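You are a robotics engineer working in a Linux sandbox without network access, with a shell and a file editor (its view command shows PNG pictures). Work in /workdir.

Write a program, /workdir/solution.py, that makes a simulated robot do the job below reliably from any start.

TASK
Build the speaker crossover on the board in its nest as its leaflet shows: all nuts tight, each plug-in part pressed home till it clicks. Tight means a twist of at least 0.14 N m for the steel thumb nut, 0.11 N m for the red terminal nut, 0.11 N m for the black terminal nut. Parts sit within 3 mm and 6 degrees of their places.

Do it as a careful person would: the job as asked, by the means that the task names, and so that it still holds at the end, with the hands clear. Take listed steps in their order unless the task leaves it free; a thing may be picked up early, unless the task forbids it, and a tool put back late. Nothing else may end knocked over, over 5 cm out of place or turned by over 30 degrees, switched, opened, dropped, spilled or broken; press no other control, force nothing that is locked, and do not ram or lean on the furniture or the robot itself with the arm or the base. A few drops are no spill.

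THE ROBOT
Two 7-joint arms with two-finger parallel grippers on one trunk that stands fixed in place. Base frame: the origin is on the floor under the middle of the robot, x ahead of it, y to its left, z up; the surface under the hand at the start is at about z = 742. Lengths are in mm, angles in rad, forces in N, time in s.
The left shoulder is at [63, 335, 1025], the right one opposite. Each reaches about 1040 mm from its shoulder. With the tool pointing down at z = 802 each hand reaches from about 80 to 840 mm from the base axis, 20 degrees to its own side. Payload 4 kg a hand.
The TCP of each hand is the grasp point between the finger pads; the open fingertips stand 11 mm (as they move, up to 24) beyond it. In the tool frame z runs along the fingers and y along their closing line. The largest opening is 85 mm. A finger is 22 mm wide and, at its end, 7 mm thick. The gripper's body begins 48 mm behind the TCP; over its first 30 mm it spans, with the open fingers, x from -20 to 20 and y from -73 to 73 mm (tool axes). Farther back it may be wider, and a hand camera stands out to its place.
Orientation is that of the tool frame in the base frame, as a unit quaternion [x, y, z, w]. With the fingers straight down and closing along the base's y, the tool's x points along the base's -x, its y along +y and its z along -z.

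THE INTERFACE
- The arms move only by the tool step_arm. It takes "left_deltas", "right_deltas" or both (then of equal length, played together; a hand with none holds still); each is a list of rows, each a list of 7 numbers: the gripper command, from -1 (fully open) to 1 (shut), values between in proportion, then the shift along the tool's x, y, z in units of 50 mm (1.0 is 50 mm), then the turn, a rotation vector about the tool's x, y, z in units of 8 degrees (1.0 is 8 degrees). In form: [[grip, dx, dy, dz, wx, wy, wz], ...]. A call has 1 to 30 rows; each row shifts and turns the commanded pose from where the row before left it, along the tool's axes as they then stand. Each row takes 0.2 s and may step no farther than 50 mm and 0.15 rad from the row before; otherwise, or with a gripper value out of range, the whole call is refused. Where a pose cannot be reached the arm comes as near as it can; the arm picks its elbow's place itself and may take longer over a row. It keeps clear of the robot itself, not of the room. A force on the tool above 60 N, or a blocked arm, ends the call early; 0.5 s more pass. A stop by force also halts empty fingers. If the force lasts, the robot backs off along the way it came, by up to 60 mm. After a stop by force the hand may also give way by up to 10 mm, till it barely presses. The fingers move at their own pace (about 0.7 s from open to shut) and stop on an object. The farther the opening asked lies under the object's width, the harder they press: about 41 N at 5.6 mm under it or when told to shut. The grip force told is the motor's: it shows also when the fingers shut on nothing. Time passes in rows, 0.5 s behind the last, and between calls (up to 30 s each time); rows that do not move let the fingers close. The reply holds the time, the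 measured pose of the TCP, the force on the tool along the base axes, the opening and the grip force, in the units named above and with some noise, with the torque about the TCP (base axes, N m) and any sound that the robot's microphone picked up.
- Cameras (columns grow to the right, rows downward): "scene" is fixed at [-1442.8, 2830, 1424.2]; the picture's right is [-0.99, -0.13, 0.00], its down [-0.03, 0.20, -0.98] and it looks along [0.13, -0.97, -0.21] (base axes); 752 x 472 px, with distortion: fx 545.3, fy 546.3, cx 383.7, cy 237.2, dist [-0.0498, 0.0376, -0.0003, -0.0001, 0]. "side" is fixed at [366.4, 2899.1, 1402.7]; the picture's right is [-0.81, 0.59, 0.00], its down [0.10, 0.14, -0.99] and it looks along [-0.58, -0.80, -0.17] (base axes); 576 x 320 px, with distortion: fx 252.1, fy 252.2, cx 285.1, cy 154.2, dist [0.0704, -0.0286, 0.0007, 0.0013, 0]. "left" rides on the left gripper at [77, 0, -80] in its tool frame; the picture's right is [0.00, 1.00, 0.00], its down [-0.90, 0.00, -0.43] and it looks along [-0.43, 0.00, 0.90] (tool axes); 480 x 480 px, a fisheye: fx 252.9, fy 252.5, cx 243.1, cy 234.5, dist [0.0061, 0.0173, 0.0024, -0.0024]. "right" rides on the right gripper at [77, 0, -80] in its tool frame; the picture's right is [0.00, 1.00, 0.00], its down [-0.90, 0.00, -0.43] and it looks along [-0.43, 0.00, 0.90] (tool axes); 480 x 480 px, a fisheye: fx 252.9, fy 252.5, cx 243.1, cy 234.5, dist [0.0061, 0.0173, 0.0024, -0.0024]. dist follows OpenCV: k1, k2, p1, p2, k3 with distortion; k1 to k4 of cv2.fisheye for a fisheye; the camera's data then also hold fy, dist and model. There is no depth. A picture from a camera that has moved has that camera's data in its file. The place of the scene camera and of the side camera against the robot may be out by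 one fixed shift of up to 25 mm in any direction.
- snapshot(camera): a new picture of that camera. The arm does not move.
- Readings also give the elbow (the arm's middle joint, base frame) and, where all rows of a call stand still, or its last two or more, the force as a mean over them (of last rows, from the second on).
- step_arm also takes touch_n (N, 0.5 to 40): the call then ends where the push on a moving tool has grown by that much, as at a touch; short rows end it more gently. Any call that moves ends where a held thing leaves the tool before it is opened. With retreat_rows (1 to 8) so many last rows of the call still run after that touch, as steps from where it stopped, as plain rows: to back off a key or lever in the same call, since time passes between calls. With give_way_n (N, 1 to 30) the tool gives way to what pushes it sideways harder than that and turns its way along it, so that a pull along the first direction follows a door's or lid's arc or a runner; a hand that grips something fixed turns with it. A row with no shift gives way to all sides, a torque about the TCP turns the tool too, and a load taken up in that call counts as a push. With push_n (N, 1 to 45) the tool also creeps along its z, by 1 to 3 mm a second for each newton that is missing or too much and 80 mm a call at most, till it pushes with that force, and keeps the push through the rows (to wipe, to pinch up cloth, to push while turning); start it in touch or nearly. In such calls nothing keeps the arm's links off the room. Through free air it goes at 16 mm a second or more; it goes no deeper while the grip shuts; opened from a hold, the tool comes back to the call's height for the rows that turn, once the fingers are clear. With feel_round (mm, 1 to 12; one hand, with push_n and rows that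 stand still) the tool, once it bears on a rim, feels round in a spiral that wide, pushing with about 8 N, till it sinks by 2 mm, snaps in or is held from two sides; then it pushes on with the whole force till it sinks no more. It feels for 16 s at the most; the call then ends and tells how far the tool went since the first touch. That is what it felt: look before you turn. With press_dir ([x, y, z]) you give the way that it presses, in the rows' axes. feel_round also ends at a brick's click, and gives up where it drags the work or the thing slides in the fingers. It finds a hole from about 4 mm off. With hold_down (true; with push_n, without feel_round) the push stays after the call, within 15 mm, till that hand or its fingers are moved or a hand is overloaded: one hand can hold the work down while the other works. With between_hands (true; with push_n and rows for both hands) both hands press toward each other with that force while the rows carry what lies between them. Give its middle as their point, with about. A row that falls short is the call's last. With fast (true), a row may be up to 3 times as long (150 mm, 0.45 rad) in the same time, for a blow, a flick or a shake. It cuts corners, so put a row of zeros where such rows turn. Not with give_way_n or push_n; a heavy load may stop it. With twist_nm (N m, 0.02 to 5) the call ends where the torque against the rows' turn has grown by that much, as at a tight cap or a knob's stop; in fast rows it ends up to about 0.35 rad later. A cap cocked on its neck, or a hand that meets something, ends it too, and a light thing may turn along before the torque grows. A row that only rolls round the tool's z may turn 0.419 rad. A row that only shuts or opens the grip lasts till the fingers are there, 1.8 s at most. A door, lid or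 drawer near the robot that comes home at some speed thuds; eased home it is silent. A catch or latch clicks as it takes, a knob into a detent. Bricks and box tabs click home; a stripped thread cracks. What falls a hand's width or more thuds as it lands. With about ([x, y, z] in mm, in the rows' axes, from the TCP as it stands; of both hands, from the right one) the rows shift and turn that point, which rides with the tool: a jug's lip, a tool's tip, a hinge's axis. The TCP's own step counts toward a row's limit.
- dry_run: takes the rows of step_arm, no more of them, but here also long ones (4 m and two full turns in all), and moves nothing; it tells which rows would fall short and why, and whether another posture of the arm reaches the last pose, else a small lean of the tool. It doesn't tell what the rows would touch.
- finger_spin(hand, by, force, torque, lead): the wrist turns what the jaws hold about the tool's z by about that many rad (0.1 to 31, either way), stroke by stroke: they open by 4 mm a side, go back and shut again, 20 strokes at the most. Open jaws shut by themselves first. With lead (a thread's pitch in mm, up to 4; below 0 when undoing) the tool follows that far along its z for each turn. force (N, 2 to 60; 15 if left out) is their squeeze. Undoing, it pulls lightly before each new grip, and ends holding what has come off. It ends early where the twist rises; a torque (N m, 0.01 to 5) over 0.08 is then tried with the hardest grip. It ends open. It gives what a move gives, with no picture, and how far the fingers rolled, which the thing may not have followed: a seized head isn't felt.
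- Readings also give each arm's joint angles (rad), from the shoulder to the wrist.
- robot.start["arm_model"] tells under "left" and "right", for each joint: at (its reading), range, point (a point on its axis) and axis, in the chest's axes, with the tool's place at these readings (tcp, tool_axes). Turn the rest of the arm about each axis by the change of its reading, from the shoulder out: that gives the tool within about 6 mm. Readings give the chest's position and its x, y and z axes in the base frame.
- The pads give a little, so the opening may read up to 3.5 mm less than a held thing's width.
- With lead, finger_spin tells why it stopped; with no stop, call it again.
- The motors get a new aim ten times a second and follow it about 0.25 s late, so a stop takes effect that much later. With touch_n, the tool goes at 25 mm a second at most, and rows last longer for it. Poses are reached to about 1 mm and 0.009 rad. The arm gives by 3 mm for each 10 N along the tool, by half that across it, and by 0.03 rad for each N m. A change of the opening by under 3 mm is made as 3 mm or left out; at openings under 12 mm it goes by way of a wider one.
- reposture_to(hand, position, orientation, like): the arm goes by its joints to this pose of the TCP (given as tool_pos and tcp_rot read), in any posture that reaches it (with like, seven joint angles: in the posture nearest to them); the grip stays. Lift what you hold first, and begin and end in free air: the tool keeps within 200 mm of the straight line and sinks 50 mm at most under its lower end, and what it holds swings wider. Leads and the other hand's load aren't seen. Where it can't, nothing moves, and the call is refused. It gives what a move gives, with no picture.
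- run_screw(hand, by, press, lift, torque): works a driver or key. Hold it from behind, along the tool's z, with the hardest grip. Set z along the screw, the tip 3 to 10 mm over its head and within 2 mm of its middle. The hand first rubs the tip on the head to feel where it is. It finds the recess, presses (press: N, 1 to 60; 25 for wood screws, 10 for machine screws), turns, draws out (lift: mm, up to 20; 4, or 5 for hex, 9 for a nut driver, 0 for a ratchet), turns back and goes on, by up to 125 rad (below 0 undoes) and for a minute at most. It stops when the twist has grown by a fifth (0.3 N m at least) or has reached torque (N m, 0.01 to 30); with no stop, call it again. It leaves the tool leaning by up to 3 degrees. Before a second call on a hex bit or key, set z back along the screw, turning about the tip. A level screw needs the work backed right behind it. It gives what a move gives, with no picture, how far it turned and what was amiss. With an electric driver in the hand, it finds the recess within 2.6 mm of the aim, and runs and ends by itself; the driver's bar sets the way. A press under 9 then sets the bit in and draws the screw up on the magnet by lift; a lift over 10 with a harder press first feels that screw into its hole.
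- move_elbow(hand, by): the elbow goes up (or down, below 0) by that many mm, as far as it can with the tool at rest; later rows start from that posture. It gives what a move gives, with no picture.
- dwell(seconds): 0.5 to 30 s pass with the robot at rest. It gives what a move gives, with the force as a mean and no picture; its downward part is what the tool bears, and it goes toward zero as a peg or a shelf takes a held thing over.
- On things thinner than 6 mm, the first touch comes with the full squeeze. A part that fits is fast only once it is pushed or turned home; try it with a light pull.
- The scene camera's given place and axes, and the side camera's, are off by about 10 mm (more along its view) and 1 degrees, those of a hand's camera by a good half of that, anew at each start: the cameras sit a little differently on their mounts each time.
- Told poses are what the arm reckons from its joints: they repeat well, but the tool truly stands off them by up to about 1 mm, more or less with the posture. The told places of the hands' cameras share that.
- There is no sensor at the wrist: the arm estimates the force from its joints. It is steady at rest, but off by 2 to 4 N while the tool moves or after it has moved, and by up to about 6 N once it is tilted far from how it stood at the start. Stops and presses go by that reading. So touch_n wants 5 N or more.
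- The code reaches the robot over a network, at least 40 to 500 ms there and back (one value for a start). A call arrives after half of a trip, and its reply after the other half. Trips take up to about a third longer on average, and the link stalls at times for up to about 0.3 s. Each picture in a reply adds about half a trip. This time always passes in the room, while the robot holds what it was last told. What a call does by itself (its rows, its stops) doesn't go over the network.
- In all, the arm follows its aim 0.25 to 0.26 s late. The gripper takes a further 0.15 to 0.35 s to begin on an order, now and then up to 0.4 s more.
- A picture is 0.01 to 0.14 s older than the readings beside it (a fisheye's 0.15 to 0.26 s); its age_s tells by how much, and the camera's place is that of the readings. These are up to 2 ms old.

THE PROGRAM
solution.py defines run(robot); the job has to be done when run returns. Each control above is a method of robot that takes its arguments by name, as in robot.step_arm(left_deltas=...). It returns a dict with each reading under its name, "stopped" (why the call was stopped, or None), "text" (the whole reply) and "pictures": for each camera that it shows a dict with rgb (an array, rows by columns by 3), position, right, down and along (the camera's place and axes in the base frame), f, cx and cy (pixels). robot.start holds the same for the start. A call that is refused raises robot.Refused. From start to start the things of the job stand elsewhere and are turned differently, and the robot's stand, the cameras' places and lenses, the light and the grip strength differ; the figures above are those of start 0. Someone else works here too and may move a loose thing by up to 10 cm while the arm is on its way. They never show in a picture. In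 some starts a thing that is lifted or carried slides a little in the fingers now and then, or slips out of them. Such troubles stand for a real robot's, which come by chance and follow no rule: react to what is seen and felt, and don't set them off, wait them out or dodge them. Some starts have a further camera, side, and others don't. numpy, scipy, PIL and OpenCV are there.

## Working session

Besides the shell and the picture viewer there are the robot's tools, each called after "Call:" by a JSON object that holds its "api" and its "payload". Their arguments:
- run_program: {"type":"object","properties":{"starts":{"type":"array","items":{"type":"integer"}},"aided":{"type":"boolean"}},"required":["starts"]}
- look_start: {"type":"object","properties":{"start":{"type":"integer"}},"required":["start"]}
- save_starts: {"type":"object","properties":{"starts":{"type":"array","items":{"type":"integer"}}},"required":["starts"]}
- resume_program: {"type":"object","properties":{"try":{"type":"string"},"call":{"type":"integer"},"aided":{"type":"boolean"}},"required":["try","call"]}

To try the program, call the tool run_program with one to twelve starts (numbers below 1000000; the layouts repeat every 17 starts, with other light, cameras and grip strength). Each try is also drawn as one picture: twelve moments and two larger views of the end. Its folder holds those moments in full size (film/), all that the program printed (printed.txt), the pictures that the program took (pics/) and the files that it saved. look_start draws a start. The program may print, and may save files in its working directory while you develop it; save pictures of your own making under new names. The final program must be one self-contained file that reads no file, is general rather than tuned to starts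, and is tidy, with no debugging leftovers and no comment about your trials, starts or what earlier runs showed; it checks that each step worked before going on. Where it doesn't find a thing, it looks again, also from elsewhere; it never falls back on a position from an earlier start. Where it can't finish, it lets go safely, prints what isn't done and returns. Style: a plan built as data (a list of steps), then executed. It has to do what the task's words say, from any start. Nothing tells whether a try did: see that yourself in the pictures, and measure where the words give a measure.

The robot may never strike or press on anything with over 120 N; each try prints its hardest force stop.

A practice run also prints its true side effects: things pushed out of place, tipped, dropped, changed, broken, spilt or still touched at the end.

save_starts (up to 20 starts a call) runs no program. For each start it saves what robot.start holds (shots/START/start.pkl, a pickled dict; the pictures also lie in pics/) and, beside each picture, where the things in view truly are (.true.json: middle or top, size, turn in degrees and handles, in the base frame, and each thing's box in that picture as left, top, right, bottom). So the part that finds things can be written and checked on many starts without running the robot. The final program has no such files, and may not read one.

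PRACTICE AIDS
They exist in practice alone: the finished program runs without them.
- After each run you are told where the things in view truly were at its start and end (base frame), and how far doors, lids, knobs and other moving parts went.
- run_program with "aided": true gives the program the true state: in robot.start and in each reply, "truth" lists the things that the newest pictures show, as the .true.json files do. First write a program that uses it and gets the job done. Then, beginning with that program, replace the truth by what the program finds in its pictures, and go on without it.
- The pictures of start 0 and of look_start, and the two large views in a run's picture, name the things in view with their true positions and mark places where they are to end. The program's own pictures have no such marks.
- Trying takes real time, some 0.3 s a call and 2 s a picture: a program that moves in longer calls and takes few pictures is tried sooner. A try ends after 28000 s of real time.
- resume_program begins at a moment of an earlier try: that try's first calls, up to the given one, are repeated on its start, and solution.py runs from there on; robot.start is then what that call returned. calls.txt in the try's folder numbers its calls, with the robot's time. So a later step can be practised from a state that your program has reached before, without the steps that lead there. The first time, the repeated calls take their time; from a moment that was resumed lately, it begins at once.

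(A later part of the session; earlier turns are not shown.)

```bash
cd /workdir; cat dev/show.sh; sed -n 2690,2760p runs/013_start535/trace.txt | grep -v reposture_to | cut -c1-200; echo; sed -n 1255,1320p runs/013_start538/trace.txt | grep -v reposture_to| cut -c1-200
```

```text
#!/bin/bash
# show.sh RUN from to [cols]: compact trace by line numbers
sed -n "$2,$3p" /workdir/runs/$1/trace.txt | grep -v "snapshot$" | grep -v "step_arm {'n': 2} " | sed "s/step_arm //; s/reposture_to {}/REPOST/; s/stopped in row/row/; s/ (right hand)//; s/the force on the tool changed by as much as was asked.*now l\?/TOUCH/; s/too=//; s/con=/F/; s/'//g; s/, /,/g; s/; the commanded.*//; s/{hardest press.*//" | cut -c1-${4:-175}
#2357 t5659.7 step_arm {'n': 2} too=[576.8, -743.0, 791.0] con=[0.3, 0.2, 2.5] wid=85.1 gri=0.1  
#2358 snapshot
#2360 t5665.4 step_arm {'n': 2} too=[591.7, -734.2, 793.9] con=[-1.0, -1.8, 1.3] wid=85.1 gri=0.2  
#2361 snapshot
#2363 t5671.2 step_arm {'n': 2} too=[600.2, -719.9, 791.4] con=[0.2, -0.9, 0.1] wid=85.1 gri=0.0  
#2364 snapshot
#2366 t5678.0 step_arm {'n': 2} too=[576.9, -719.8, 791.2] con=[-1.0, -2.4, 1.8] wid=85.1 gri=0.1  
#2367 snapshot
#2369 t5685.6 step_arm {'n': 2} too=[536.8, -730.8, 799.1] con=[-0.8, -2.1, 2.5] wid=85.1 gri=0.1  
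#2370 snapshot
   inspected blue capacitor [ 588.51 -731.03  748.89] <blue capacitor [ 588.4 -730.9  749. ] top=[-0.45 -0.89  0.  ] x=-27 []> 1.05 [0.54 0.91 0.69 0.  ] ERR [-0.6 -0.9  0. ] tilt 90
   move <blue capacitor [ 588.4 -730.9  749. ] top=[-0.45 -0.89  0.  ] x=-27 []> 25 [-0.65  1.01  0.    0.79  0.    1.33  1.76] [-0.65  0.71  0.    1.43 -0.01  1.    1.76]
#2371 t5692.4 step_arm {'n': 1} too=[536.7, -731.4, 799.3] con=[0.0, -1.0, 1.7] wid=41.6 gri=0.1  
#2373 t5696.6 step_arm {'n': 2} too=[588.4, -731.0, 863.7] con=[-1.4, -2.3, 2.1] wid=41.6 gri=0.0  
#2374 snapshot
   see <blue capacitor [ 588.5 -730.6  748.9] top=[-0.45 -0.9   0.  ] x=-26 []> 0.9 [-0.08 -0.16 -0.27  0.29  0.1  -1.32] ERR [-0.5 -0.6 -0.1]
#2375 t5697.9 step_arm {'n': 3} too=[588.4, -731.3, 812.9] con=[0.0, -1.9, 1.6] wid=41.6 gri=0.0  
#2376 t5700.1 step_arm {'n': 8, 'touch_n': 12} too=[588.8, -729.7, 775.3] con=[-0.2, -1.3, 1.6] wid=41.6 gri=0.2  
#2377 t5701.1 step_arm {'n': 2} too=[588.8, -729.8, 775.8] con=[-0.3, -1.3, 1.5] wid=41.6 gri=0.2  
#2378 snapshot
   see <blue capacitor [ 588.4 -730.6  748.9] top=[-0.45 -0.89  0.  ] x=-27 []> 1.0 [-0.07  0.03  0.04  0.   -0.11 -0.  ] ERR [-0.6 -0.6 -0.1]
#2379 t5702.6 step_arm {'n': 4, 'touch_n': 8} too=[588.8, -730.1, 767.6] con=[0.3, -1.1, 2.3] wid=41.6 gri=0.0  
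#2380 t5704.5 step_arm {'n': 1} too=[588.5, -730.7, 768.2] con=[0.7, -1.5, 2.0] wid=25.0 gri=38.2  
#2381 t5705.7 step_arm {'n': 3} too=[588.3, -730.3, 800.4] con=[0.4, -1.8, 2.2] wid=25.0 gri=38.2  
#2385 t5710.4 step_arm {'n': 1} too=[490.4, -656.5, 790.0] con=[-2.1, -2.2, 9.2] wid=25.0 gri=38.1  
#2386 t5711.2 step_arm {'n': 1} too=[490.5, -656.5, 790.0] con=[-2.9, -1.6, 16.0] wid=25.0 gri=37.5  
   TROUBLE the arm did not get there ()
#2387 t5712.8 step_arm {'n': 5} too=[490.0, -655.3, 856.2] con=[-0.7, -1.5, 2.0] wid=25.0 gri=37.1  
#2388 t5713.6 step_arm {'n': 1} too=[491.0, -657.2, 863.5] con=[-0.5, -2.5, 0.6] wid=25.0 gri=38.5  
#2398 t5724.5 step_arm {'n': 1} too=[510.4, -175.3, 786.2] con=[-0.6, -1.8, 2.6] wid=25.0 gri=38.0  
#2399 t5726.1 step_arm {'n': 5, 'touch_n': 8} too=[510.0, -176.0, 771.9] con=[-1.9, -2.2, 2.2] wid=25.0 gri=38.3  
#2400 t5728.4 step_arm {'n': 7, 'touch_n': 6} too=[511.2, -175.6, 768.3] con=[-0.5, -1.5, 1.8] wid=25.0 gri=38.3 stopped in row 7 (right hand): the force on the tool changed by as much as was asked; t
#2401 t5729.6 step_arm {'n': 1} too=[510.4, -175.8, 768.0] con=[-1.3, -1.6, 1.4] wid=40.6 gri=0.1  
#2402 t5730.6 step_arm {'n': 2} too=[510.3, -175.8, 767.9] con=[-1.3, -1.6, 1.4] wid=40.6 gri=0.0  
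#2403 snapshot
   see <blue capacitor [ 510.9 -176.4  748.9] top=[-0.46 -0.89  0.  ] x=-27 []> 0.9 [ 0.23 -0.1   0.8   0.27 -0.57  0.43] ERR [-0.1 -0.4 -0.1]
#2404 t5732.7 step_arm {'n': 7} too=[510.4, -175.7, 864.7] con=[-0.3, -2.3, 0.5] wid=40.6 gri=0.0  
   move <blue capacitor [ 510.9 -176.4  748.9] top=[-0.46 -0.89  0.  ] x=-27 []> 25 [-0.08  0.55  0.    2.14 -1.33  0.63 -0.77] [ 0.73  1.26  0.45  0.71  0.11  1.96 -2.45]
#2405 t5733.6 step_arm {'n': 1} too=[510.2, -175.6, 864.1] con=[-0.6, -2.2, 0.4] wid=40.6 gri=0.1  
#2407 t5739.9 step_arm {'n': 2} too=[503.9, -189.8, 858.9] con=[0.2, -2.6, 2.3] wid=40.6 gri=0.0  
#2408 snapshot
   see <blue capacitor [ 511.  -176.2  748.9] top=[-0.44 -0.9   0.  ] x=-26 []> 1.0 [-0.02 -0.05 -0.24  0.    1.32  0.  ] ERR [-0.  -0.2 -0.1]
#2409 t5741.2 step_arm {'n': 3} too=[504.6, -189.7, 814.5] con=[0.3, -2.6, 1.9] wid=40.6 gri=0.1  
#2410 t5743.4 step_arm {'n': 8, 'touch_n': 12} too=[504.5, -189.6, 777.0] con=[-0.4, -2.4, 2.5] wid=40.6 gri=0.0  
#2411 t5744.4 step_arm {'n': 2} too=[504.4, -189.6, 777.2] con=[-0.4, -2.4, 2.4] wid=40.6 gri=0.0  
#2412 snapshot
   see <blue capacitor [ 510.9 -175.9  748.8] top=[-0.44 -0.9   0.  ] x=-26 []> 1.0 [-0.19 -0.02 -0.2   0.   -0.07  0.  ] ERR [-0.1  0.1 -0.2]
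#2413 t5745.9 step_arm {'n': 4, 'touch_n': 8} too=[504.6, -189.3, 769.9] con=[0.6, -3.5, 2.2] wid=40.6 gri=0.0  
#2414 t5747.1 step_arm {'n': 1} too=[504.6, -189.3, 770.1] con=[0.6, -3.4, 2.5] wid=25.3 gri=37.7  
#2415 t5748.2 step_arm {'n': 3} too=[504.4, -190.1, 801.7] con=[0.5, -3.0, 3.5] wid=25.3 gri=37.7  

#1015 t2700.5 step_arm {'n': 2} too=[363.0, -722.2, 789.0] con=[0.2, -0.2, -1.1] wid=85.3 gri=0.0  
#1016 snapshot
#1018 t2713.0 step_arm {'n': 2} too=[322.3, -733.8, 797.7] con=[-2.3, 0.1, -0.2] wid=85.3 gri=0.0  
#1019 snapshot
   inspected blue capacitor [ 374.15 -733.59  746.92] <blue capacitor [ 374.2 -733.7  747.1] top=[-0.93  0.37 -0.  ] x=-112 []> 1.04 [0.75 0.91 0.63 0.  ] ERR [-0.8  0.3  0.1] tilt 90
   move <blue capacitor [ 374.2 -733.7  747.1] top=[-0.93  0.37 -0.  ] x=-112 []> 25 [-0.88  0.56  0.45  2.18 -1.67  0.71 -0.8 ] [-0.62  1.21  0.    0.79  0.49  1.92 -2.57]
#1020 t2720.3 step_arm {'n': 1} too=[322.3, -733.7, 797.6] con=[-2.3, 0.0, -0.2] wid=41.1 gri=0.1  
#1022 t2728.7 step_arm {'n': 2} too=[360.4, -728.4, 858.9] con=[1.5, 0.2, -1.4] wid=41.1 gri=0.0  
#1023 snapshot
   see <blue capacitor [ 374.3 -733.3  746.9] top=[-0.94  0.35 -0.  ] x=-110 []> 0.95 [-0.37 -0.18  0.04 -0.22  1.4  -0.22] ERR [-0.7  0.7 -0.1]
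#1024 t2730.2 step_arm {'n': 3} too=[360.6, -727.6, 812.7] con=[-0.9, -1.2, 1.6] wid=41.1 gri=0.1  
#1025 t2732.5 step_arm {'n': 8, 'touch_n': 12} too=[360.6, -728.4, 775.1] con=[-0.8, -0.9, -0.5] wid=41.1 gri=0.1  
#1026 t2733.6 step_arm {'n': 2} too=[360.6, -728.4, 775.2] con=[-0.8, -1.0, -0.5] wid=41.1 gri=0.1  
#1027 snapshot
   see <blue capacitor [ 374.6 -733.4  746.9] top=[-0.93  0.36 -0.  ] x=-111 []> 0.71 [-0.01  0.   -0.28 -0.   -0.73 -0.  ] ERR [-0.4  0.6 -0.1]
#1028 t2735.3 step_arm {'n': 4, 'touch_n': 8} too=[360.5, -728.1, 768.0] con=[-1.7, -1.0, -1.3] wid=41.1 gri=0.0  
#1029 t2736.8 step_arm {'n': 1} too=[360.7, -728.1, 768.5] con=[-1.5, -0.8, -1.5] wid=24.8 gri=41.7  
#1030 t2737.9 step_arm {'n': 2} too=[359.8, -728.0, 800.0] con=[0.3, -2.0, -2.7] wid=24.8 gri=41.5  
#1043 t2763.9 step_arm {'n': 1} too=[371.1, -715.8, 787.9] con=[-0.4, 2.9, 7.2] wid=24.8 gri=42.0  
#1044 t2764.8 step_arm {'n': 1} too=[371.7, -715.7, 788.0] con=[-1.1, 3.7, 14.6] wid=24.8 gri=41.8  
   TROUBLE the arm did not get there ()
#1045 t2766.5 step_arm {'n': 5} too=[371.2, -714.3, 847.1] con=[-0.7, 2.2, -1.3] wid=24.8 gri=41.7  
#1046 t2767.4 step_arm {'n': 1} too=[371.2, -715.7, 853.6] con=[0.1, 1.6, -1.2] wid=24.8 gri=41.3  
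   TROUBLE the blue capacitor slipped out
#1048 t2770.9 step_arm {'n': 1} too=[386.9, -650.3, 855.8] con=[-0.8, 2.9, -3.2] wid=0.0 gri=24.4  
#1049 t2772.8 step_arm {'n': 1} too=[387.2, -650.4, 856.0] con=[-1.0, 3.3, -3.1] wid=84.7 gri=0.0  
#1051 t2789.2 step_arm {'n': 2} too=[386.8, -690.1, 890.1] con=[-0.3, 0.5, -2.2] wid=84.7 gri=0.0  
#1052 snapshot
#1054 t2795.9 step_arm {'n': 2} too=[347.4, -650.1, 890.3] con=[-1.1, 0.0, -2.0] wid=84.7 gri=0.0  
#1055 snapshot
#1057 t2803.0 step_arm {'n': 2} too=[386.7, -610.5, 890.3] con=[-2.3, 1.2, -1.4] wid=84.7 gri=0.1  
#1058 snapshot
#1060 t2809.7 step_arm {'n': 2} too=[426.8, -650.2, 889.9] con=[-0.8, 1.0, -0.8] wid=84.7 gri=0.1  
#1061 snapshot
   search blue capacitor 1 [ 345.47 -715.92  750.95] [0.71 0.54 0.17] [-342.83 -375.71  -22.83  -55.71]
#1062 t2813.6 step_arm {'n': 1} too=[426.8, -650.2, 889.9] con=[-0.6, 1.0, -0.8] wid=84.7 gri=0.0  
#1064 t2820.4 step_arm {'n': 2} too=[334.4, -727.6, 793.0] con=[1.2, 1.6, -0.5] wid=84.7 gri=0.1  
#1065 snapshot
#1067 t2825.0 step_arm {'n': 2} too=[357.4, -727.7, 793.5] con=[-1.1, 0.5, -2.2] wid=84.7 gri=0.0  
#1068 snapshot
#1070 t2830.4 step_arm {'n': 2} too=[357.0, -704.1, 793.3] con=[-1.6, 0.7, 0.5] wid=84.7 gri=0.1  
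#1071 snapshot
```

```bash
cd /workdir; sed -n 2070,2150p runs/013_start545/trace.txt | grep -v reposture_to | cut -c1-200; echo; sed -n 1270,1400p runs/013_start541/trace.txt | grep -v reposture_to| cut -c1-200
```

```text
#1698 t4025.0 step_arm {'n': 6, 'push_n': 18} too=[506.7, -539.5, 793.5] con=[-6.0, 1.2, 17.9] wid=14.1 gri=39.1  
#1699 t4026.8 step_arm {'n': 6, 'push_n': 30} too=[505.9, -539.6, 792.4] con=[-10.5, 3.2, 29.8] wid=14.1 gri=38.7  {'heard': 'snap'}
#1700 t4028.7 step_arm {'n': 6, 'push_n': 2} too=[505.9, -539.6, 792.4] con=[-2.1, -0.6, 1.8] wid=14.1 gri=38.9  
#1701 t4029.7 step_arm {'n': 1} too=[507.0, -538.8, 791.4] con=[0.9, 0.1, -0.9] wid=22.8 gri=0.0  
#1702 t4031.1 step_arm {'n': 4} too=[506.6, -540.2, 820.4] con=[2.0, 2.2, -0.4] wid=22.8 gri=0.0  
#1703 t4032.2 step_arm {'n': 2} too=[506.7, -540.2, 820.0] con=[1.9, 2.1, -0.3] wid=22.8 gri=0.0  
#1704 snapshot
   local [0.7  0.89 0.35 0.   0.   0.05] 0.81 129
   mounted [ 0.15 -0.02 -0.42  0.12 -0.81  0.51] 0.94 2.0
   STEP 16 green LOW plug
#1705 t4033.7 step_arm {'n': 3} too=[507.5, -540.5, 864.3] con=[1.3, 0.0, -1.5] wid=22.8 gri=0.1  
   move <green LOW plug [ 359.7 -427.6  747.9] top=[0.88 0.47 0.  ] x=118 [1.44 0.63 0.84 0.8 ]> 24 [ 0.03  0.82  0.    1.61  0.33  1.46 -2.85] [-0.06  0.54  0.    2.36 -2.    0.64 -0.32]
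#1706 t4035.1 step_arm {'n': 1} too=[507.4, -540.5, 863.8] con=[1.1, 0.4, -1.6] wid=40.1 gri=0.1  
#1708 t4041.9 step_arm {'n': 2} too=[374.9, -419.1, 855.8] con=[0.5, 3.3, -0.6] wid=39.5 gri=0.2  
#1709 snapshot
   see <green LOW plug [ 359.6 -428.3  747.9] top=[0.87 0.49 0.  ] x=119 []> 0.98 [-0.53 -0.04 -0.5   0.    1.59  0.  ]
#1710 t4043.4 step_arm {'n': 3} too=[374.9, -419.5, 811.9] con=[0.8, 1.2, -0.3] wid=40.1 gri=0.1  
#1711 t4045.6 step_arm {'n': 8, 'touch_n': 12} too=[374.8, -420.9, 774.7] con=[1.7, -0.5, -2.0] wid=39.5 gri=0.2  
#1712 t4046.7 step_arm {'n': 2} too=[374.9, -421.0, 775.0] con=[1.9, -0.5, -2.0] wid=39.5 gri=0.1  
#1713 snapshot
   see <green LOW plug [ 358.3 -428.6  747.9] top=[0.87 0.49 0.  ] x=120 []> 0.69 [ 0.36 -0.01 -1.27  0.    0.13  0.  ]
#1714 t4048.5 step_arm {'n': 5, 'touch_n': 8} too=[373.3, -419.0, 766.5] con=[1.9, 1.1, -1.0] wid=39.5 gri=0.0  
#1715 t4049.9 step_arm {'n': 1} too=[373.3, -419.0, 766.5] con=[2.1, 1.0, -0.3] wid=23.9 gri=38.7  
#1716 t4051.0 step_arm {'n': 2} too=[373.2, -419.3, 798.7] con=[1.5, 3.5, -1.9] wid=23.9 gri=38.8  
#1724 t4066.6 step_arm {'n': 2} too=[497.9, -188.3, 791.4] con=[-5.4, -3.0, 8.3] wid=23.9 gri=38.8  
   TROUBLE the arm did not get there ()
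#1725 t4068.3 step_arm {'n': 5} too=[497.9, -187.5, 853.2] con=[-3.5, -0.1, 0.5] wid=23.9 gri=39.2  
#1726 t4069.1 step_arm {'n': 1} too=[498.3, -188.8, 857.7] con=[-2.6, -1.2, 2.0] wid=23.9 gri=38.9  
#1729 t4072.3 step_arm {'n': 1} too=[497.3, -187.3, 791.2] con=[-1.9, -2.1, 8.2] wid=23.9 gri=38.7  
#1730 t4073.1 step_arm {'n': 1} too=[497.5, -187.4, 791.2] con=[-4.4, -1.5, 15.2] wid=23.9 gri=38.9  
   TROUBLE the arm did not get there ()
#1731 t4074.8 step_arm {'n': 5} too=[498.2, -188.9, 849.7] con=[-3.3, -2.3, -0.1] wid=23.9 gri=38.8  
#1732 t4075.7 step_arm {'n': 1} too=[497.8, -187.2, 856.8] con=[-4.2, -2.2, 0.7] wid=23.9 gri=39.1  
   DROP green LOW plug [ 509.76 -173.88  811.01]
#1734 t4078.2 step_arm {'n': 1} too=[497.0, -187.4, 828.7] con=[-2.5, -1.3, 0.6] wid=32.9 gri=0.1  
#1735 t4079.6 step_arm {'n': 1} too=[497.0, -187.4, 828.7] con=[-2.5, -1.4, 0.6] wid=0.0 gri=31.7  
   TROUBLE the green LOW plug slipped out
#1736 t4080.6 step_arm {'n': 2} too=[497.2, -188.2, 857.0] con=[0.0, -1.4, 0.0] wid=0.0 gri=31.2  
#1737 t4082.5 step_arm {'n': 1} too=[497.5, -188.3, 857.1] con=[-0.1, -1.3, 0.0] wid=84.7 gri=0.0  
#1739 t4090.1 step_arm {'n': 2} too=[497.0, -227.0, 889.4] con=[1.5, 2.3, -0.4] wid=84.7 gri=0.0  
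#1740 snapshot
#1742 t4097.1 step_arm {'n': 2} too=[457.1, -187.7, 889.6] con=[0.2, 1.4, 0.1] wid=84.7 gri=0.1  
#1743 snapshot
#1745 t4103.9 step_arm {'n': 2} too=[496.5, -147.5, 889.8] con=[-0.5, 1.3, -0.4] wid=84.7 gri=0.1  
#1746 snapshot
#1748 t4119.7 step_arm {'n': 2} too=[536.5, -187.8, 889.6] con=[-0.5, 0.9, 0.2] wid=84.7 gri=0.2  
#1749 snapshot
   search green LOW plug 1 [ 432.16 -191.52  747.89] [0.3  0.22 0.21] [-232.98   86.98   87.02  406.98]
#1750 t4123.3 step_arm {'n': 1} too=[536.5, -187.8, 889.6] con=[-0.6, 0.8, 0.3] wid=84.7 gri=0.0  
#1752 t4136.8 step_arm {'n': 2} too=[420.7, -203.0, 789.6] con=[-1.7, 1.2, 0.8] wid=84.7 gri=0.0  
#1753 snapshot
#1755 t4142.2 step_arm {'n': 2} too=[443.9, -203.1, 790.0] con=[0.9, 0.6, -1.0] wid=84.7 gri=0.0  
#1756 snapshot
#1758 t4147.1 step_arm {'n': 2} too=[443.6, -179.9, 789.6] con=[-0.6, 2.0, 0.8] wid=84.7 gri=0.1  
#1759 snapshot
#1761 t4151.9 step_arm {'n': 2} too=[420.5, -179.8, 789.3] con=[-0.4, 2.5, 0.0] wid=84.7 gri=0.0  
#1762 snapshot
#1764 t4159.2 step_arm {'n': 2} too=[380.8, -191.8, 798.0] con=[-1.2, 1.0, 0.8] wid=84.7 gri=0.1  
#1765 snapshot
   inspected green LOW plug [ 432.16 -191.52  747.89] <green LOW plug [ 432.2 -191.1  747.7] top=[-0.38 -0.92 -0.01] x=-22 []> 0.97 [0.73 0.79 0.86 0.  ]
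   move <green LOW plug [ 432.2 -191.1  747.7] top=[-0.38 -0.92 -0.01] x=-22 []> 24 [-0.18  0.48  0.    2.32 -1.34  0.67 -0.56] [ 0.63  1.21  0.    0.79  0.47  1.93 -2.6 ]

#1016 t2695.2 step_arm {'n': 1} too=[505.3, -174.5, 789.1] con=[-0.4, 1.9, -2.1] wid=40.1 gri=46.5  
#1017 t2696.9 step_arm {'n': 5, 'touch_n': 8} too=[506.6, -174.5, 776.0] con=[0.4, 0.7, -3.2] wid=40.1 gri=46.5  
#1018 t2698.8 step_arm {'n': 8, 'touch_n': 6} too=[506.5, -174.3, 774.5] con=[-0.4, 2.4, -0.3] wid=40.1 gri=46.9 stopped in row 6 (right hand): the force on the tool changed by as much as was asked; t
#1019 t2700.7 step_arm {'n': 6, 'touch_n': 6} too=[506.6, -174.1, 774.6] con=[1.3, 0.6, -0.9] wid=40.1 gri=46.6 stopped in row 6 (right hand): the force on the tool changed by as much as was asked; th
#1020 t2702.0 step_arm {'n': 1} too=[506.7, -174.2, 774.6] con=[1.5, 0.6, -1.8] wid=56.8 gri=0.0  
#1021 t2703.1 step_arm {'n': 2} too=[506.6, -174.2, 774.6] con=[1.6, 0.4, -1.9] wid=56.8 gri=0.0  
#1022 snapshot
   see <red capacitor [ 509.9 -174.2  757.1] top=[-0.  0.  1.] x=85 []> 0.81 [ 0.33  0.72 -2.82  1.28 -0.14  1.29] ERR [-0.1 -0.2  0.1]
#1023 t2705.3 step_arm {'n': 6} too=[506.4, -173.9, 863.3] con=[-0.2, 1.6, -1.5] wid=56.8 gri=0.1  
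   move <red capacitor [ 509.9 -174.2  757.1] top=[-0.  0.  1.] x=85 []> 22 [0.33 0.59 0.   1.67 0.   0.88 1.15] None
#1024 t2706.8 step_arm {'n': 1} too=[506.3, -173.6, 862.9] con=[-0.7, 0.9, -0.3] wid=37.7 gri=0.0  
#1026 t2711.7 step_arm {'n': 2} too=[510.1, -174.3, 863.8] con=[0.6, 0.9, -2.3] wid=37.7 gri=0.1  
#1027 snapshot
   see <red capacitor [ 510.1 -174.3  757.1] top=[-0.  0.  1.] x=83 []> 1.0 [-0.08 -0.27  0.09  0.   -0.   -1.65] ERR [ 0.1 -0.3  0.1]
#1028 t2713.4 step_arm {'n': 3} too=[509.4, -174.6, 820.1] con=[-1.4, -0.4, -1.0] wid=37.7 gri=0.1  
#1029 t2715.8 step_arm {'n': 8, 'touch_n': 12} too=[510.2, -173.5, 783.0] con=[-0.1, 0.6, -2.0] wid=37.7 gri=0.1  
#1030 t2717.0 step_arm {'n': 2} too=[510.8, -173.7, 782.9] con=[2.6, 0.1, -1.4] wid=37.7 gri=0.0  
#1031 snapshot
   see <red capacitor [ 510.3 -174.4  757.1] top=[-0.  0.  1.] x=83 []> 0.98 [-0.14 -0.18 -0.02  0.   -0.    0.02] ERR [ 0.3 -0.4  0.1]
#1032 t2718.8 step_arm {'n': 4, 'touch_n': 8} too=[510.5, -174.3, 775.2] con=[-0.7, 2.3, -1.7] wid=37.7 gri=0.2  
#1033 t2720.5 step_arm {'n': 1} too=[510.5, -174.4, 775.2] con=[0.1, 0.4, -2.0] wid=22.1 gri=46.7  
#1034 t2721.6 step_arm {'n': 2} too=[510.5, -174.3, 807.6] con=[1.5, 0.3, -2.1] wid=22.1 gri=47.6  
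#1039 t2734.3 step_arm {'n': 2} too=[553.6, -343.0, 813.6] con=[1.1, 2.5, -0.5] wid=22.1 gri=46.8  
#1040 t2735.4 step_arm {'n': 2} too=[553.6, -343.0, 813.4] con=[1.6, 1.9, -0.9] wid=22.1 gri=46.9  
#1041 snapshot
   hold 1.45 -0.33 1.16 0.72 ERR [-0.8  0.5  3.4]
   local [-0.23  0.34  0.22  0.    0.    0.12] 0.94 134
#1042 t2737.3 step_arm {'n': 4, 'touch_n': 10} too=[553.3, -342.5, 807.1] con=[-1.5, 1.2, -2.2] wid=22.1 gri=46.6  
#1043 t2738.6 step_arm {'n': 3, 'touch_n': 10} too=[553.5, -342.4, 801.9] con=[1.3, 1.8, -1.2] wid=22.1 gri=47.1  
#1044 t2739.5 step_arm {'n': 1, 'touch_n': 10} too=[553.1, -342.5, 800.3] con=[1.6, 1.6, -0.6] wid=22.1 gri=46.4  
   lined up [-0.15  0.1  -6.86 -0.24  0.09 -0.09]
#1045 t2741.7 step_arm {'n': 10, 'touch_n': 6} too=[553.9, -342.8, 797.9] con=[0.4, 2.2, -0.1] wid=22.1 gri=46.9 stopped in row 7 (right hand): the force on the tool changed by as much as was asked; t
#1046 t2743.4 step_arm {'n': 8, 'touch_n': 6} too=[553.9, -342.7, 797.9] con=[1.6, 2.6, 0.7] wid=22.1 gri=46.4 stopped in row 5 (right hand): the force on the tool changed by as much as was asked; the
   MISSED [ 0.08 -0.7  -4.46  0.    0.01  0.39]
#1047 t2760.8 step_arm {'n': 6, 'push_n': 10, 'feel_round': 2.5} too=[554.1, -342.3, 797.8] con=[-3.0, -0.9, 5.2] wid=22.1 gri=46.8  {'the right tool went since the first touch': [0.3, 0.5, 0.0]}
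#1048 t2762.7 step_arm {'n': 6, 'push_n': 2} too=[554.2, -342.3, 797.8] con=[-0.9, 0.3, 2.2] wid=22.1 gri=46.9  
   set on [-0.32 -1.   -4.35 -0.16  0.01  0.23]
#1049 t2763.8 step_arm {'n': 2} too=[554.9, -340.8, 811.2] con=[-0.9, 2.7, -2.3] wid=22.1 gri=47.1  
#1050 t2764.6 step_arm {'n': 1} too=[554.2, -342.9, 813.1] con=[1.6, -0.6, -4.3] wid=22.1 gri=47.5  
#1051 t2765.7 step_arm {'n': 2} too=[554.2, -342.7, 812.8] con=[1.6, -0.3, -4.4] wid=22.1 gri=47.0  
#1052 snapshot
   hold 1.47 0.75 1.23 0.62 ERR [ 0.2 -0.4  3.1]
   local [-0.54  0.7   0.4   0.    0.    0.07] 0.99 134
#1053 t2767.6 step_arm {'n': 4, 'touch_n': 10} too=[553.2, -342.2, 807.2] con=[0.4, 0.9, 0.2] wid=22.1 gri=47.0  
#1054 t2768.9 step_arm {'n': 3, 'touch_n': 10} too=[554.0, -341.8, 802.0] con=[0.3, -0.1, -0.6] wid=22.1 gri=47.0  
#1055 t2769.8 step_arm {'n': 1, 'touch_n': 10} too=[554.2, -343.0, 801.3] con=[1.0, 0.5, -1.5] wid=22.1 gri=46.4  
   lined up [ 0.72 -0.23 -7.68 -0.08 -0.07  0.18]
#1056 t2770.8 step_arm {'n': 2, 'touch_n': 8} too=[554.0, -342.5, 797.7] con=[0.1, -1.2, -1.6] wid=22.1 gri=46.2  
#1057 t2772.7 step_arm {'n': 8, 'touch_n': 6} too=[554.0, -342.6, 797.7] con=[0.8, -0.2, -0.9] wid=22.1 gri=46.9 stopped in row 5 (right hand): the force on the tool changed by as much as was asked; t
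#1058 t2774.4 step_arm {'n': 8, 'touch_n': 6} too=[553.9, -342.4, 797.7] con=[-0.7, -0.3, -0.7] wid=22.1 gri=47.5 stopped in row 5 (right hand): the force on the tool changed by as much as was asked; 
   MISSED [ 0.15  0.07 -4.07  0.    0.17  0.01]
#1059 t2781.4 step_arm {'n': 6, 'push_n': 10, 'feel_round': 2.5} too=[552.5, -343.8, 798.1] con=[2.8, 0.7, -0.3] wid=22.1 gri=47.1 stopped in row 6 (right hand): it sank and bears again, or is held fr
#1060 t2783.3 step_arm {'n': 6, 'push_n': 2} too=[552.8, -344.0, 798.0] con=[2.4, 0.5, 1.6] wid=22.1 gri=46.7  
   set on [ 1.74  1.17 -4.39  1.14 -0.8   0.17]
   TROUBLE the red capacitor does not go on
#1061 t2785.0 step_arm {'n': 5} too=[552.9, -344.0, 863.3] con=[1.2, 1.8, -2.1] wid=22.1 gri=46.8  
#1065 t2789.8 step_arm {'n': 1} too=[510.7, -175.5, 793.8] con=[-1.6, 0.4, -2.0] wid=22.1 gri=46.9  
#1066 t2791.5 step_arm {'n': 5, 'touch_n': 8} too=[510.4, -175.0, 778.8] con=[-0.4, 0.6, -0.5] wid=22.1 gri=47.0  
#1067 t2793.4 step_arm {'n': 7, 'touch_n': 6} too=[510.9, -175.0, 778.4] con=[0.1, 1.7, -1.0] wid=22.1 gri=46.9 stopped in row 6 (right hand): the force on the tool changed by as much as was asked; th
#1068 t2795.2 step_arm {'n': 7, 'touch_n': 6} too=[511.0, -175.0, 778.4] con=[-0.1, 0.9, -1.2] wid=22.1 gri=47.3 stopped in row 5 (right hand): the force on the tool changed by as much as was asked; t
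#1069 t2796.7 step_arm {'n': 1} too=[511.1, -175.0, 778.4] con=[0.0, 0.9, -1.2] wid=37.7 gri=0.0  
#1070 t2797.8 step_arm {'n': 2} too=[511.1, -175.0, 778.4] con=[0.0, 1.0, -1.1] wid=37.7 gri=0.0  
#1071 snapshot
   see <red capacitor [ 510.8 -175.   759.5] top=[0.04 0.01 1.  ] x=-91 []> 0.57 [ 0.06  0.55 -0.78 -2.33 -0.4  -0.62] ERR [-0.2 -1.   2.5]
#1072 t2800.0 step_arm {'n': 6} too=[510.6, -174.6, 865.0] con=[-0.3, 0.0, -1.7] wid=37.7 gri=0.0  
   move <red capacitor [ 510.2 -174.9  760.3] top=[0. 0. 1.] x=-90 []> 40 [ 0.33  0.59  0.    1.67  0.    0.88 -0.33] [ 0.33  0.59  0.    1.67  0.    0.88 -0.33]
#1073 t2801.6 step_arm {'n': 1} too=[510.5, -174.7, 864.1] con=[0.6, 1.6, -2.4] wid=56.8 gri=0.0  
#1075 t2808.1 step_arm {'n': 2} too=[510.3, -175.3, 864.0] con=[-0.6, 1.2, -1.9] wid=56.8 gri=0.2  
#1076 snapshot
   see <red capacitor [ 511.3 -174.6  759.6] top=[0.01 0.01 1.  ] x=-90 []> 0.86 [-0.32  1.07 -0.7  -0.47 -0.61  0.45] ERR [ 0.3 -0.6  2.6]
#1077 t2809.8 step_arm {'n': 3} too=[511.0, -174.2, 819.2] con=[0.8, 0.5, -1.7] wid=56.8 gri=0.0  
#1078 t2812.1 step_arm {'n': 8, 'touch_n': 12} too=[511.7, -174.9, 781.9] con=[0.6, 0.9, -0.1] wid=56.8 gri=0.1  
#1079 t2813.2 step_arm {'n': 2} too=[511.6, -174.7, 781.7] con=[0.7, 0.5, -0.6] wid=56.8 gri=0.1  
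#1080 snapshot
   see <red capacitor [ 510.1 -174.5  757.1] top=[0. 0. 1.] x=-90 []> 0.9 [-0.16 -1.24 -2.49  0.46  0.62 -0.74] ERR [-0.9 -0.5  0.1]
#1081 t2815.4 step_arm {'n': 6, 'touch_n': 8} too=[509.6, -174.7, 771.9] con=[0.3, 1.3, -0.7] wid=56.8 gri=0.0  
#1082 t2817.3 step_arm {'n': 1} too=[509.7, -174.7, 772.3] con=[0.1, 1.4, -0.5] wid=40.1 gri=47.1  
#1083 t2818.6 step_arm {'n': 3} too=[509.7, -174.6, 803.8] con=[-0.1, 1.0, -0.6] wid=40.1 gri=46.2  
   DROP red capacitor [ 510.06 -174.51  788.64]
#1084 t2819.9 step_arm {'n': 1} too=[510.0, -174.7, 803.7] con=[-0.3, 1.0, -0.5] wid=49.0 gri=0.0  
#1085 t2821.4 step_arm {'n': 1} too=[510.0, -174.7, 803.7] con=[-0.2, 0.7, -0.6] wid=0.0 gri=35.7  
   TROUBLE the red capacitor slipped out
#1086 t2823.1 step_arm {'n': 5} too=[509.8, -174.8, 864.8] con=[1.2, -1.2, -2.0] wid=0.0 gri=35.4  
#1087 t2824.9 step_arm {'n': 1} too=[509.8, -174.8, 864.3] con=[1.1, -1.1, -1.8] wid=85.3 gri=0.0  
#1089 t2831.7 step_arm {'n': 2} too=[510.1, -214.2, 890.0] con=[-1.8, 0.4, -2.4] wid=85.3 gri=0.1  
#1090 snapshot
#1092 t2838.9 step_arm {'n': 2} too=[469.9, -174.5, 890.0] con=[-0.6, 0.0, -0.7] wid=85.3 gri=0.2  
#1093 snapshot
#1095 t2845.8 step_arm {'n': 2} too=[510.1, -134.7, 890.4] con=[-0.2, 1.2, -2.5] wid=85.3 gri=0.1  
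#1096 snapshot
#1098 t2861.8 step_arm {'n': 2} too=[550.0, -174.7, 890.2] con=[-0.7, 0.7, -3.5] wid=85.3 gri=0.0  
#1099 snapshot
   search red capacitor 1 [ 507.15 -166.68  757.18] [0.55 0.46] [-219.92  100.12  100.08  420.  ]
#1100 t2866.5 step_arm {'n': 1} too=[550.0, -174.7, 890.1] con=[-0.7, 0.7, -3.3] wid=85.3 gri=0.0  
#1102 t2881.5 step_arm {'n': 2} too=[495.6, -178.2, 799.4] con=[0.5, 1.8, -1.7] wid=85.3 gri=0.0  
#1103 snapshot
#1105 t2886.5 step_arm {'n': 2} too=[518.7, -178.5, 799.4] con=[0.4, 1.6, -2.5] wid=85.3 gri=0.0  
#1106 snapshot
#1108 t2892.0 step_arm {'n': 2} too=[519.0, -155.1, 799.1] con=[-1.3, -0.2, -1.1] wid=85.3 gri=0.0  
#1109 snapshot
#1111 t2897.5 step_arm {'n': 2} too=[495.9, -155.0, 799.5] con=[0.3, 1.2, -1.0] wid=85.3 gri=0.0  
#1112 snapshot
#1114 t2907.6 step_arm {'n': 2} too=[456.1, -166.3, 807.1] con=[1.6, 0.1, -2.3] wid=85.3 gri=0.0  
#1115 snapshot
   inspected red capacitor [ 507.15 -166.68  757.18] <red capacitor [ 507.1 -166.6  757.1] top=[0. 0. 1.] x=86 []> 0.88 [0.49 0.78 0.49 0.  ] ERR [0.1 0.4 0.1] tilt 0
   move <red capacitor [ 507.1 -166.6  757.1] top=[0. 0. 1.] x=86 []> 22 [0.35 0.59 0.   1.67 0.   0.88 1.15] None
#1116 t2915.0 step_arm {'n': 1} too=[456.1, -166.4, 807.1] con=[1.6, 0.1, -2.3] wid=38.4 gri=0.1  
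#1118 t2924.0 step_arm {'n': 2} too=[506.5, -166.8, 863.9] con=[0.6, 1.4, -1.4] wid=38.4 gri=0.1  
#1119 snapshot
   see <red capacitor [ 507.  -166.5  757.2] top=[0. 0. 1.] x=86 []> 0.98 [ 0.15  0.12  0.03 -0.23 -0.21  0.05] ERR [0.  0.5 0.2]
#1120 t2925.6 step_arm {'n': 3} too=[506.9, -166.4, 820.4] con=[-0.8, 1.9, -2.6] wid=38.4 gri=0.0  
#1121 t2927.9 step_arm {'n': 8, 'touch_n': 12} too=[507.6, -165.9, 781.9] con=[1.3, 1.5, -2.0] wid=38.4 gri=0.1  
```

```bash
cd /workdir; for r in runs/012_*; do grep -n -B3 "slipped out" $r/trace.txt | cut -c1-190 | sed "s/^/${r: -3} /"; done | grep -v snapshot | head -60; echo; for r in runs/013_*; do awk -v r=${r: -3} '/DROP/{d=NR} /slipped out/{ if (NR-d>4) {print r, p2; print r, p1; print r, $0} } {p2=p1; p1=substr($0,1,170)}' $r/trace.txt; done
```

```text
525 891-#668 t2160.4 step_arm {'n': 5, 'touch_n': 8} too=[454.2, -740.7, 766.6] con=[1.0, -0.8, 2.2] wid=36.8 gri=0.0  
525 892-#669 t2162.2 step_arm {'n': 1} too=[454.1, -740.7, 766.5] con=[1.1, -0.2, 1.7] wid=20.3 gri=50.8  
525 893-#670 t2164.0 step_arm {'n': 6} too=[453.8, -740.5, 836.7] con=[0.2, 0.2, 0.5] wid=0.0 gri=41.0 stopped in row 5 (right hand): the held thing left the tool; the commanded pose is now the 
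525 894:   TROUBLE the orange HIGH plug slipped out
526 88-#63 t108.1 step_arm {'n': 4, 'touch_n': 8} too=[358.8, -693.7, 774.6] con=[-0.6, -1.6, 1.3] wid=36.8 gri=0.0  
526 89-#64 t109.5 step_arm {'n': 1} too=[358.8, -693.9, 774.7] con=[-0.5, -2.7, 2.7] wid=19.6 gri=36.3  
526 90-#65 t111.3 step_arm {'n': 6} too=[358.5, -694.5, 864.6] con=[-1.5, -1.2, 0.2] wid=0.0 gri=29.8 stopped in row 6 (right hand): the held thing left the tool; the commanded pose is now the m
526 91:   TROUBLE the black terminal nut slipped out
527 673-#496 t1664.1 step_arm {'n': 4, 'touch_n': 8} too=[511.8, -173.7, 774.7] con=[-0.6, 1.4, -0.9] wid=29.6 gri=0.0  
527 674-#497 t1665.5 step_arm {'n': 1} too=[511.6, -174.6, 775.2] con=[-0.6, 1.9, -1.5] wid=13.9 gri=50.9  
527 675-#498 t1667.4 step_arm {'n': 6} too=[512.2, -174.1, 863.8] con=[-1.9, -1.2, -1.0] wid=0.0 gri=41.0 stopped in row 6 (right hand): the held thing left the tool; the commanded pose is now t
527 676:   TROUBLE the blue capacitor slipped out
527 --
527 859-   refused 2 [-0.3   0.46  0.01  2.35  1.75  0.53  0.52] [-0.45  1.22  0.    0.76  0.46  1.95 -2.59]
527 860-#639 t1920.0 reposture_to {} too=[424.2, -758.1, 912.2] con=[1.6, 2.7, 0.6] wid=20.0 gri=50.4  
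527 861-#640 t1922.9 reposture_to {} too=[410.2, -731.4, 890.7] con=[-0.3, -0.1, -0.8] wid=0.0 gri=41.3 stopped (right hand): the held thing left the tool; the commanded pose is now the measured
527 862:   TROUBLE the orange HIGH plug slipped out
528 143-#104 t358.7 step_arm {'n': 1} too=[305.5, -762.1, 774.3] con=[-2.2, -1.4, -0.7] wid=20.0 gri=41.9  
528 144-#105 t360.5 step_arm {'n': 6} too=[305.8, -762.4, 865.2] con=[-1.1, -0.2, -0.7] wid=20.0 gri=41.5  
528 145-#106 t362.1 reposture_to {} too=[347.4, -731.1, 864.5] con=[-0.8, -0.6, -1.1] wid=0.0 gri=34.0 stopped (right hand): the held thing left the tool; the commanded pose is now the measured 
528 146:   TROUBLE the red terminal nut slipped out
528 --
528 314-#232 t733.2 step_arm {'n': 3, 'touch_n': 8} too=[716.6, -482.5, 772.2] con=[-0.7, 0.5, 0.4] wid=50.0 gri=0.1  
528 315-#233 t734.6 step_arm {'n': 1} too=[716.6, -482.4, 772.5] con=[-0.9, 0.9, 0.3] wid=33.6 gri=41.8  
528 316-#234 t736.6 step_arm {'n': 7} too=[716.5, -482.3, 864.5] con=[-0.8, -1.1, -1.0] wid=0.0 gri=31.5 stopped in row 7 (right hand): the held thing left the tool; the commanded pose is now th
528 317:   TROUBLE the small coil slipped out
529 287-#210 t728.3 step_arm {'n': 1} too=[437.5, -470.3, 764.9] con=[0.1, 0.0, 0.0] wid=34.1 gri=50.4  
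529 288-#211 t730.5 step_arm {'n': 7} too=[437.6, -469.4, 864.8] con=[-1.0, 0.1, 0.2] wid=34.1 gri=50.8  
529 289-#212 t732.7 reposture_to {} too=[413.2, -649.5, 865.3] con=[-1.3, 0.9, -0.3] wid=0.0 gri=39.9 stopped (right hand): the held thing left the tool; the commanded pose is now the measured o
529 290:   TROUBLE the small coil slipped out
529 --
529 837-#624 t1989.8 step_arm {'n': 1} too=[419.6, -657.5, 768.2] con=[0.4, 3.2, 1.8] wid=40.0 gri=50.7  
529 838-#625 t1992.0 step_arm {'n': 7} too=[419.2, -656.8, 859.6] con=[-0.8, 3.8, -2.2] wid=40.0 gri=50.8  
529 839-#626 t2001.6 reposture_to {} too=[403.2, -642.2, 854.0] con=[-3.2, -2.7, 0.6] wid=0.0 gri=38.0 stopped (right hand): the held thing left the tool; the commanded pose is now the measured 
529 840:   TROUBLE the red capacitor slipped out
529 --
529 898-#670 t2085.2 step_arm {'n': 1} too=[313.3, -671.5, 766.4] con=[0.5, 1.2, 0.2] wid=20.0 gri=51.0  
529 899-#671 t2087.4 step_arm {'n': 7} too=[313.3, -671.4, 864.8] con=[-2.9, -0.3, -2.5] wid=20.0 gri=51.0  
529 900-#672 t2093.5 reposture_to {} too=[321.3, -682.7, 865.0] con=[-1.0, 1.6, -0.3] wid=0.0 gri=41.1 stopped (right hand): the held thing left the tool; the commanded pose is now the measured 
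529 901:   TROUBLE the orange HIGH plug slipped out
532 1002-#758 t2056.5 step_arm {'n': 1} too=[388.3, -683.6, 772.4] con=[0.8, 1.7, -0.3] wid=14.0 gri=44.9  {'hardest press of base, trunk or arm so far': '120 N'}
532 1003-#759 t2058.5 step_arm {'n': 7} too=[387.6, -683.2, 864.2] con=[0.4, 2.2, 1.7] wid=14.0 gri=45.3  {'hardest press of base, trunk or arm so far': '120 N'}
532 1004-#760 t2062.8 reposture_to {} too=[440.5, -648.9, 863.6] con=[2.5, 0.7, -0.9] wid=0.0 gri=35.7 stopped (right hand): the held thing left the tool; the commanded pose is now the measured 
532 1005:   TROUBLE the orange HIGH plug slipped out

538 #1046 t2767.4 step_arm {'n': 1} too=[371.2, -715.7, 853.6] con=[0.1, 1.6, -1.2] wid=24.8 gri=41.3  
538 #1047 t2770.1 reposture_to {} too=[386.8, -650.2, 849.4] con=[0.0, 0.6, -1.2] wid=0.0 gri=24.9 stopped (right hand): the held thing left the tool; the commanded pose is n
538    TROUBLE the blue capacitor slipped out
541 #149 t594.4 step_arm {'n': 1} too=[375.9, -342.8, 769.1] con=[-0.2, 1.6, 0.6] wid=56.1 gri=45.4  
541 #150 t596.0 step_arm {'n': 3} too=[375.4, -343.0, 801.4] con=[0.4, 0.2, -2.1] wid=0.0 gri=32.0 stopped in row 3 (right hand): the held thing left the tool; the commanded 
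541    TROUBLE the large coil slipped out
541 #1187 t3038.9 reposture_to {} too=[506.0, -488.2, 810.8] con=[1.3, 1.7, -1.7] wid=13.9 gri=46.8  
541 #1188 t3041.4 reposture_to {} too=[505.6, -540.9, 811.9] con=[-0.2, 2.2, -3.4] wid=0.0 gri=37.5 stopped (right hand): the held thing left the tool; the commanded pose is 
541    TROUBLE the orange HIGH plug slipped out
543 #551 t1243.4 step_arm {'n': 1} too=[485.9, -213.3, 771.3] con=[-0.4, -0.3, 1.1] wid=21.6 gri=42.8  
543 #552 t1244.7 step_arm {'n': 3} too=[486.2, -213.3, 803.4] con=[0.1, -0.7, 0.3] wid=0.0 gri=34.9 stopped in row 3 (right hand): the held thing left the tool; the commanded
543    TROUBLE the steel thumb nut slipped out
545 #527 t1245.1 reposture_to {} too=[543.0, -154.2, 812.8] con=[1.2, 0.5, 0.5] wid=22.0 gri=38.7  
545 #528 t1246.4 reposture_to {} too=[561.2, -201.0, 821.8] con=[1.0, 0.9, 1.2] wid=0.0 gri=30.9 stopped (right hand): the held thing left the tool; the commanded pose is now
545    TROUBLE the steel thumb nut slipped out
545 #1161 t3058.3 reposture_to {} too=[554.5, -398.4, 812.8] con=[-1.0, -0.3, -0.3] wid=14.1 gri=38.6  
545 #1162 t3061.2 reposture_to {} too=[554.2, -398.5, 812.5] con=[-0.6, 1.2, 0.0] wid=0.0 gri=31.5 stopped (right hand): the held thing left the tool; the commanded pose is n
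545    TROUBLE the blue capacitor slipped out
```

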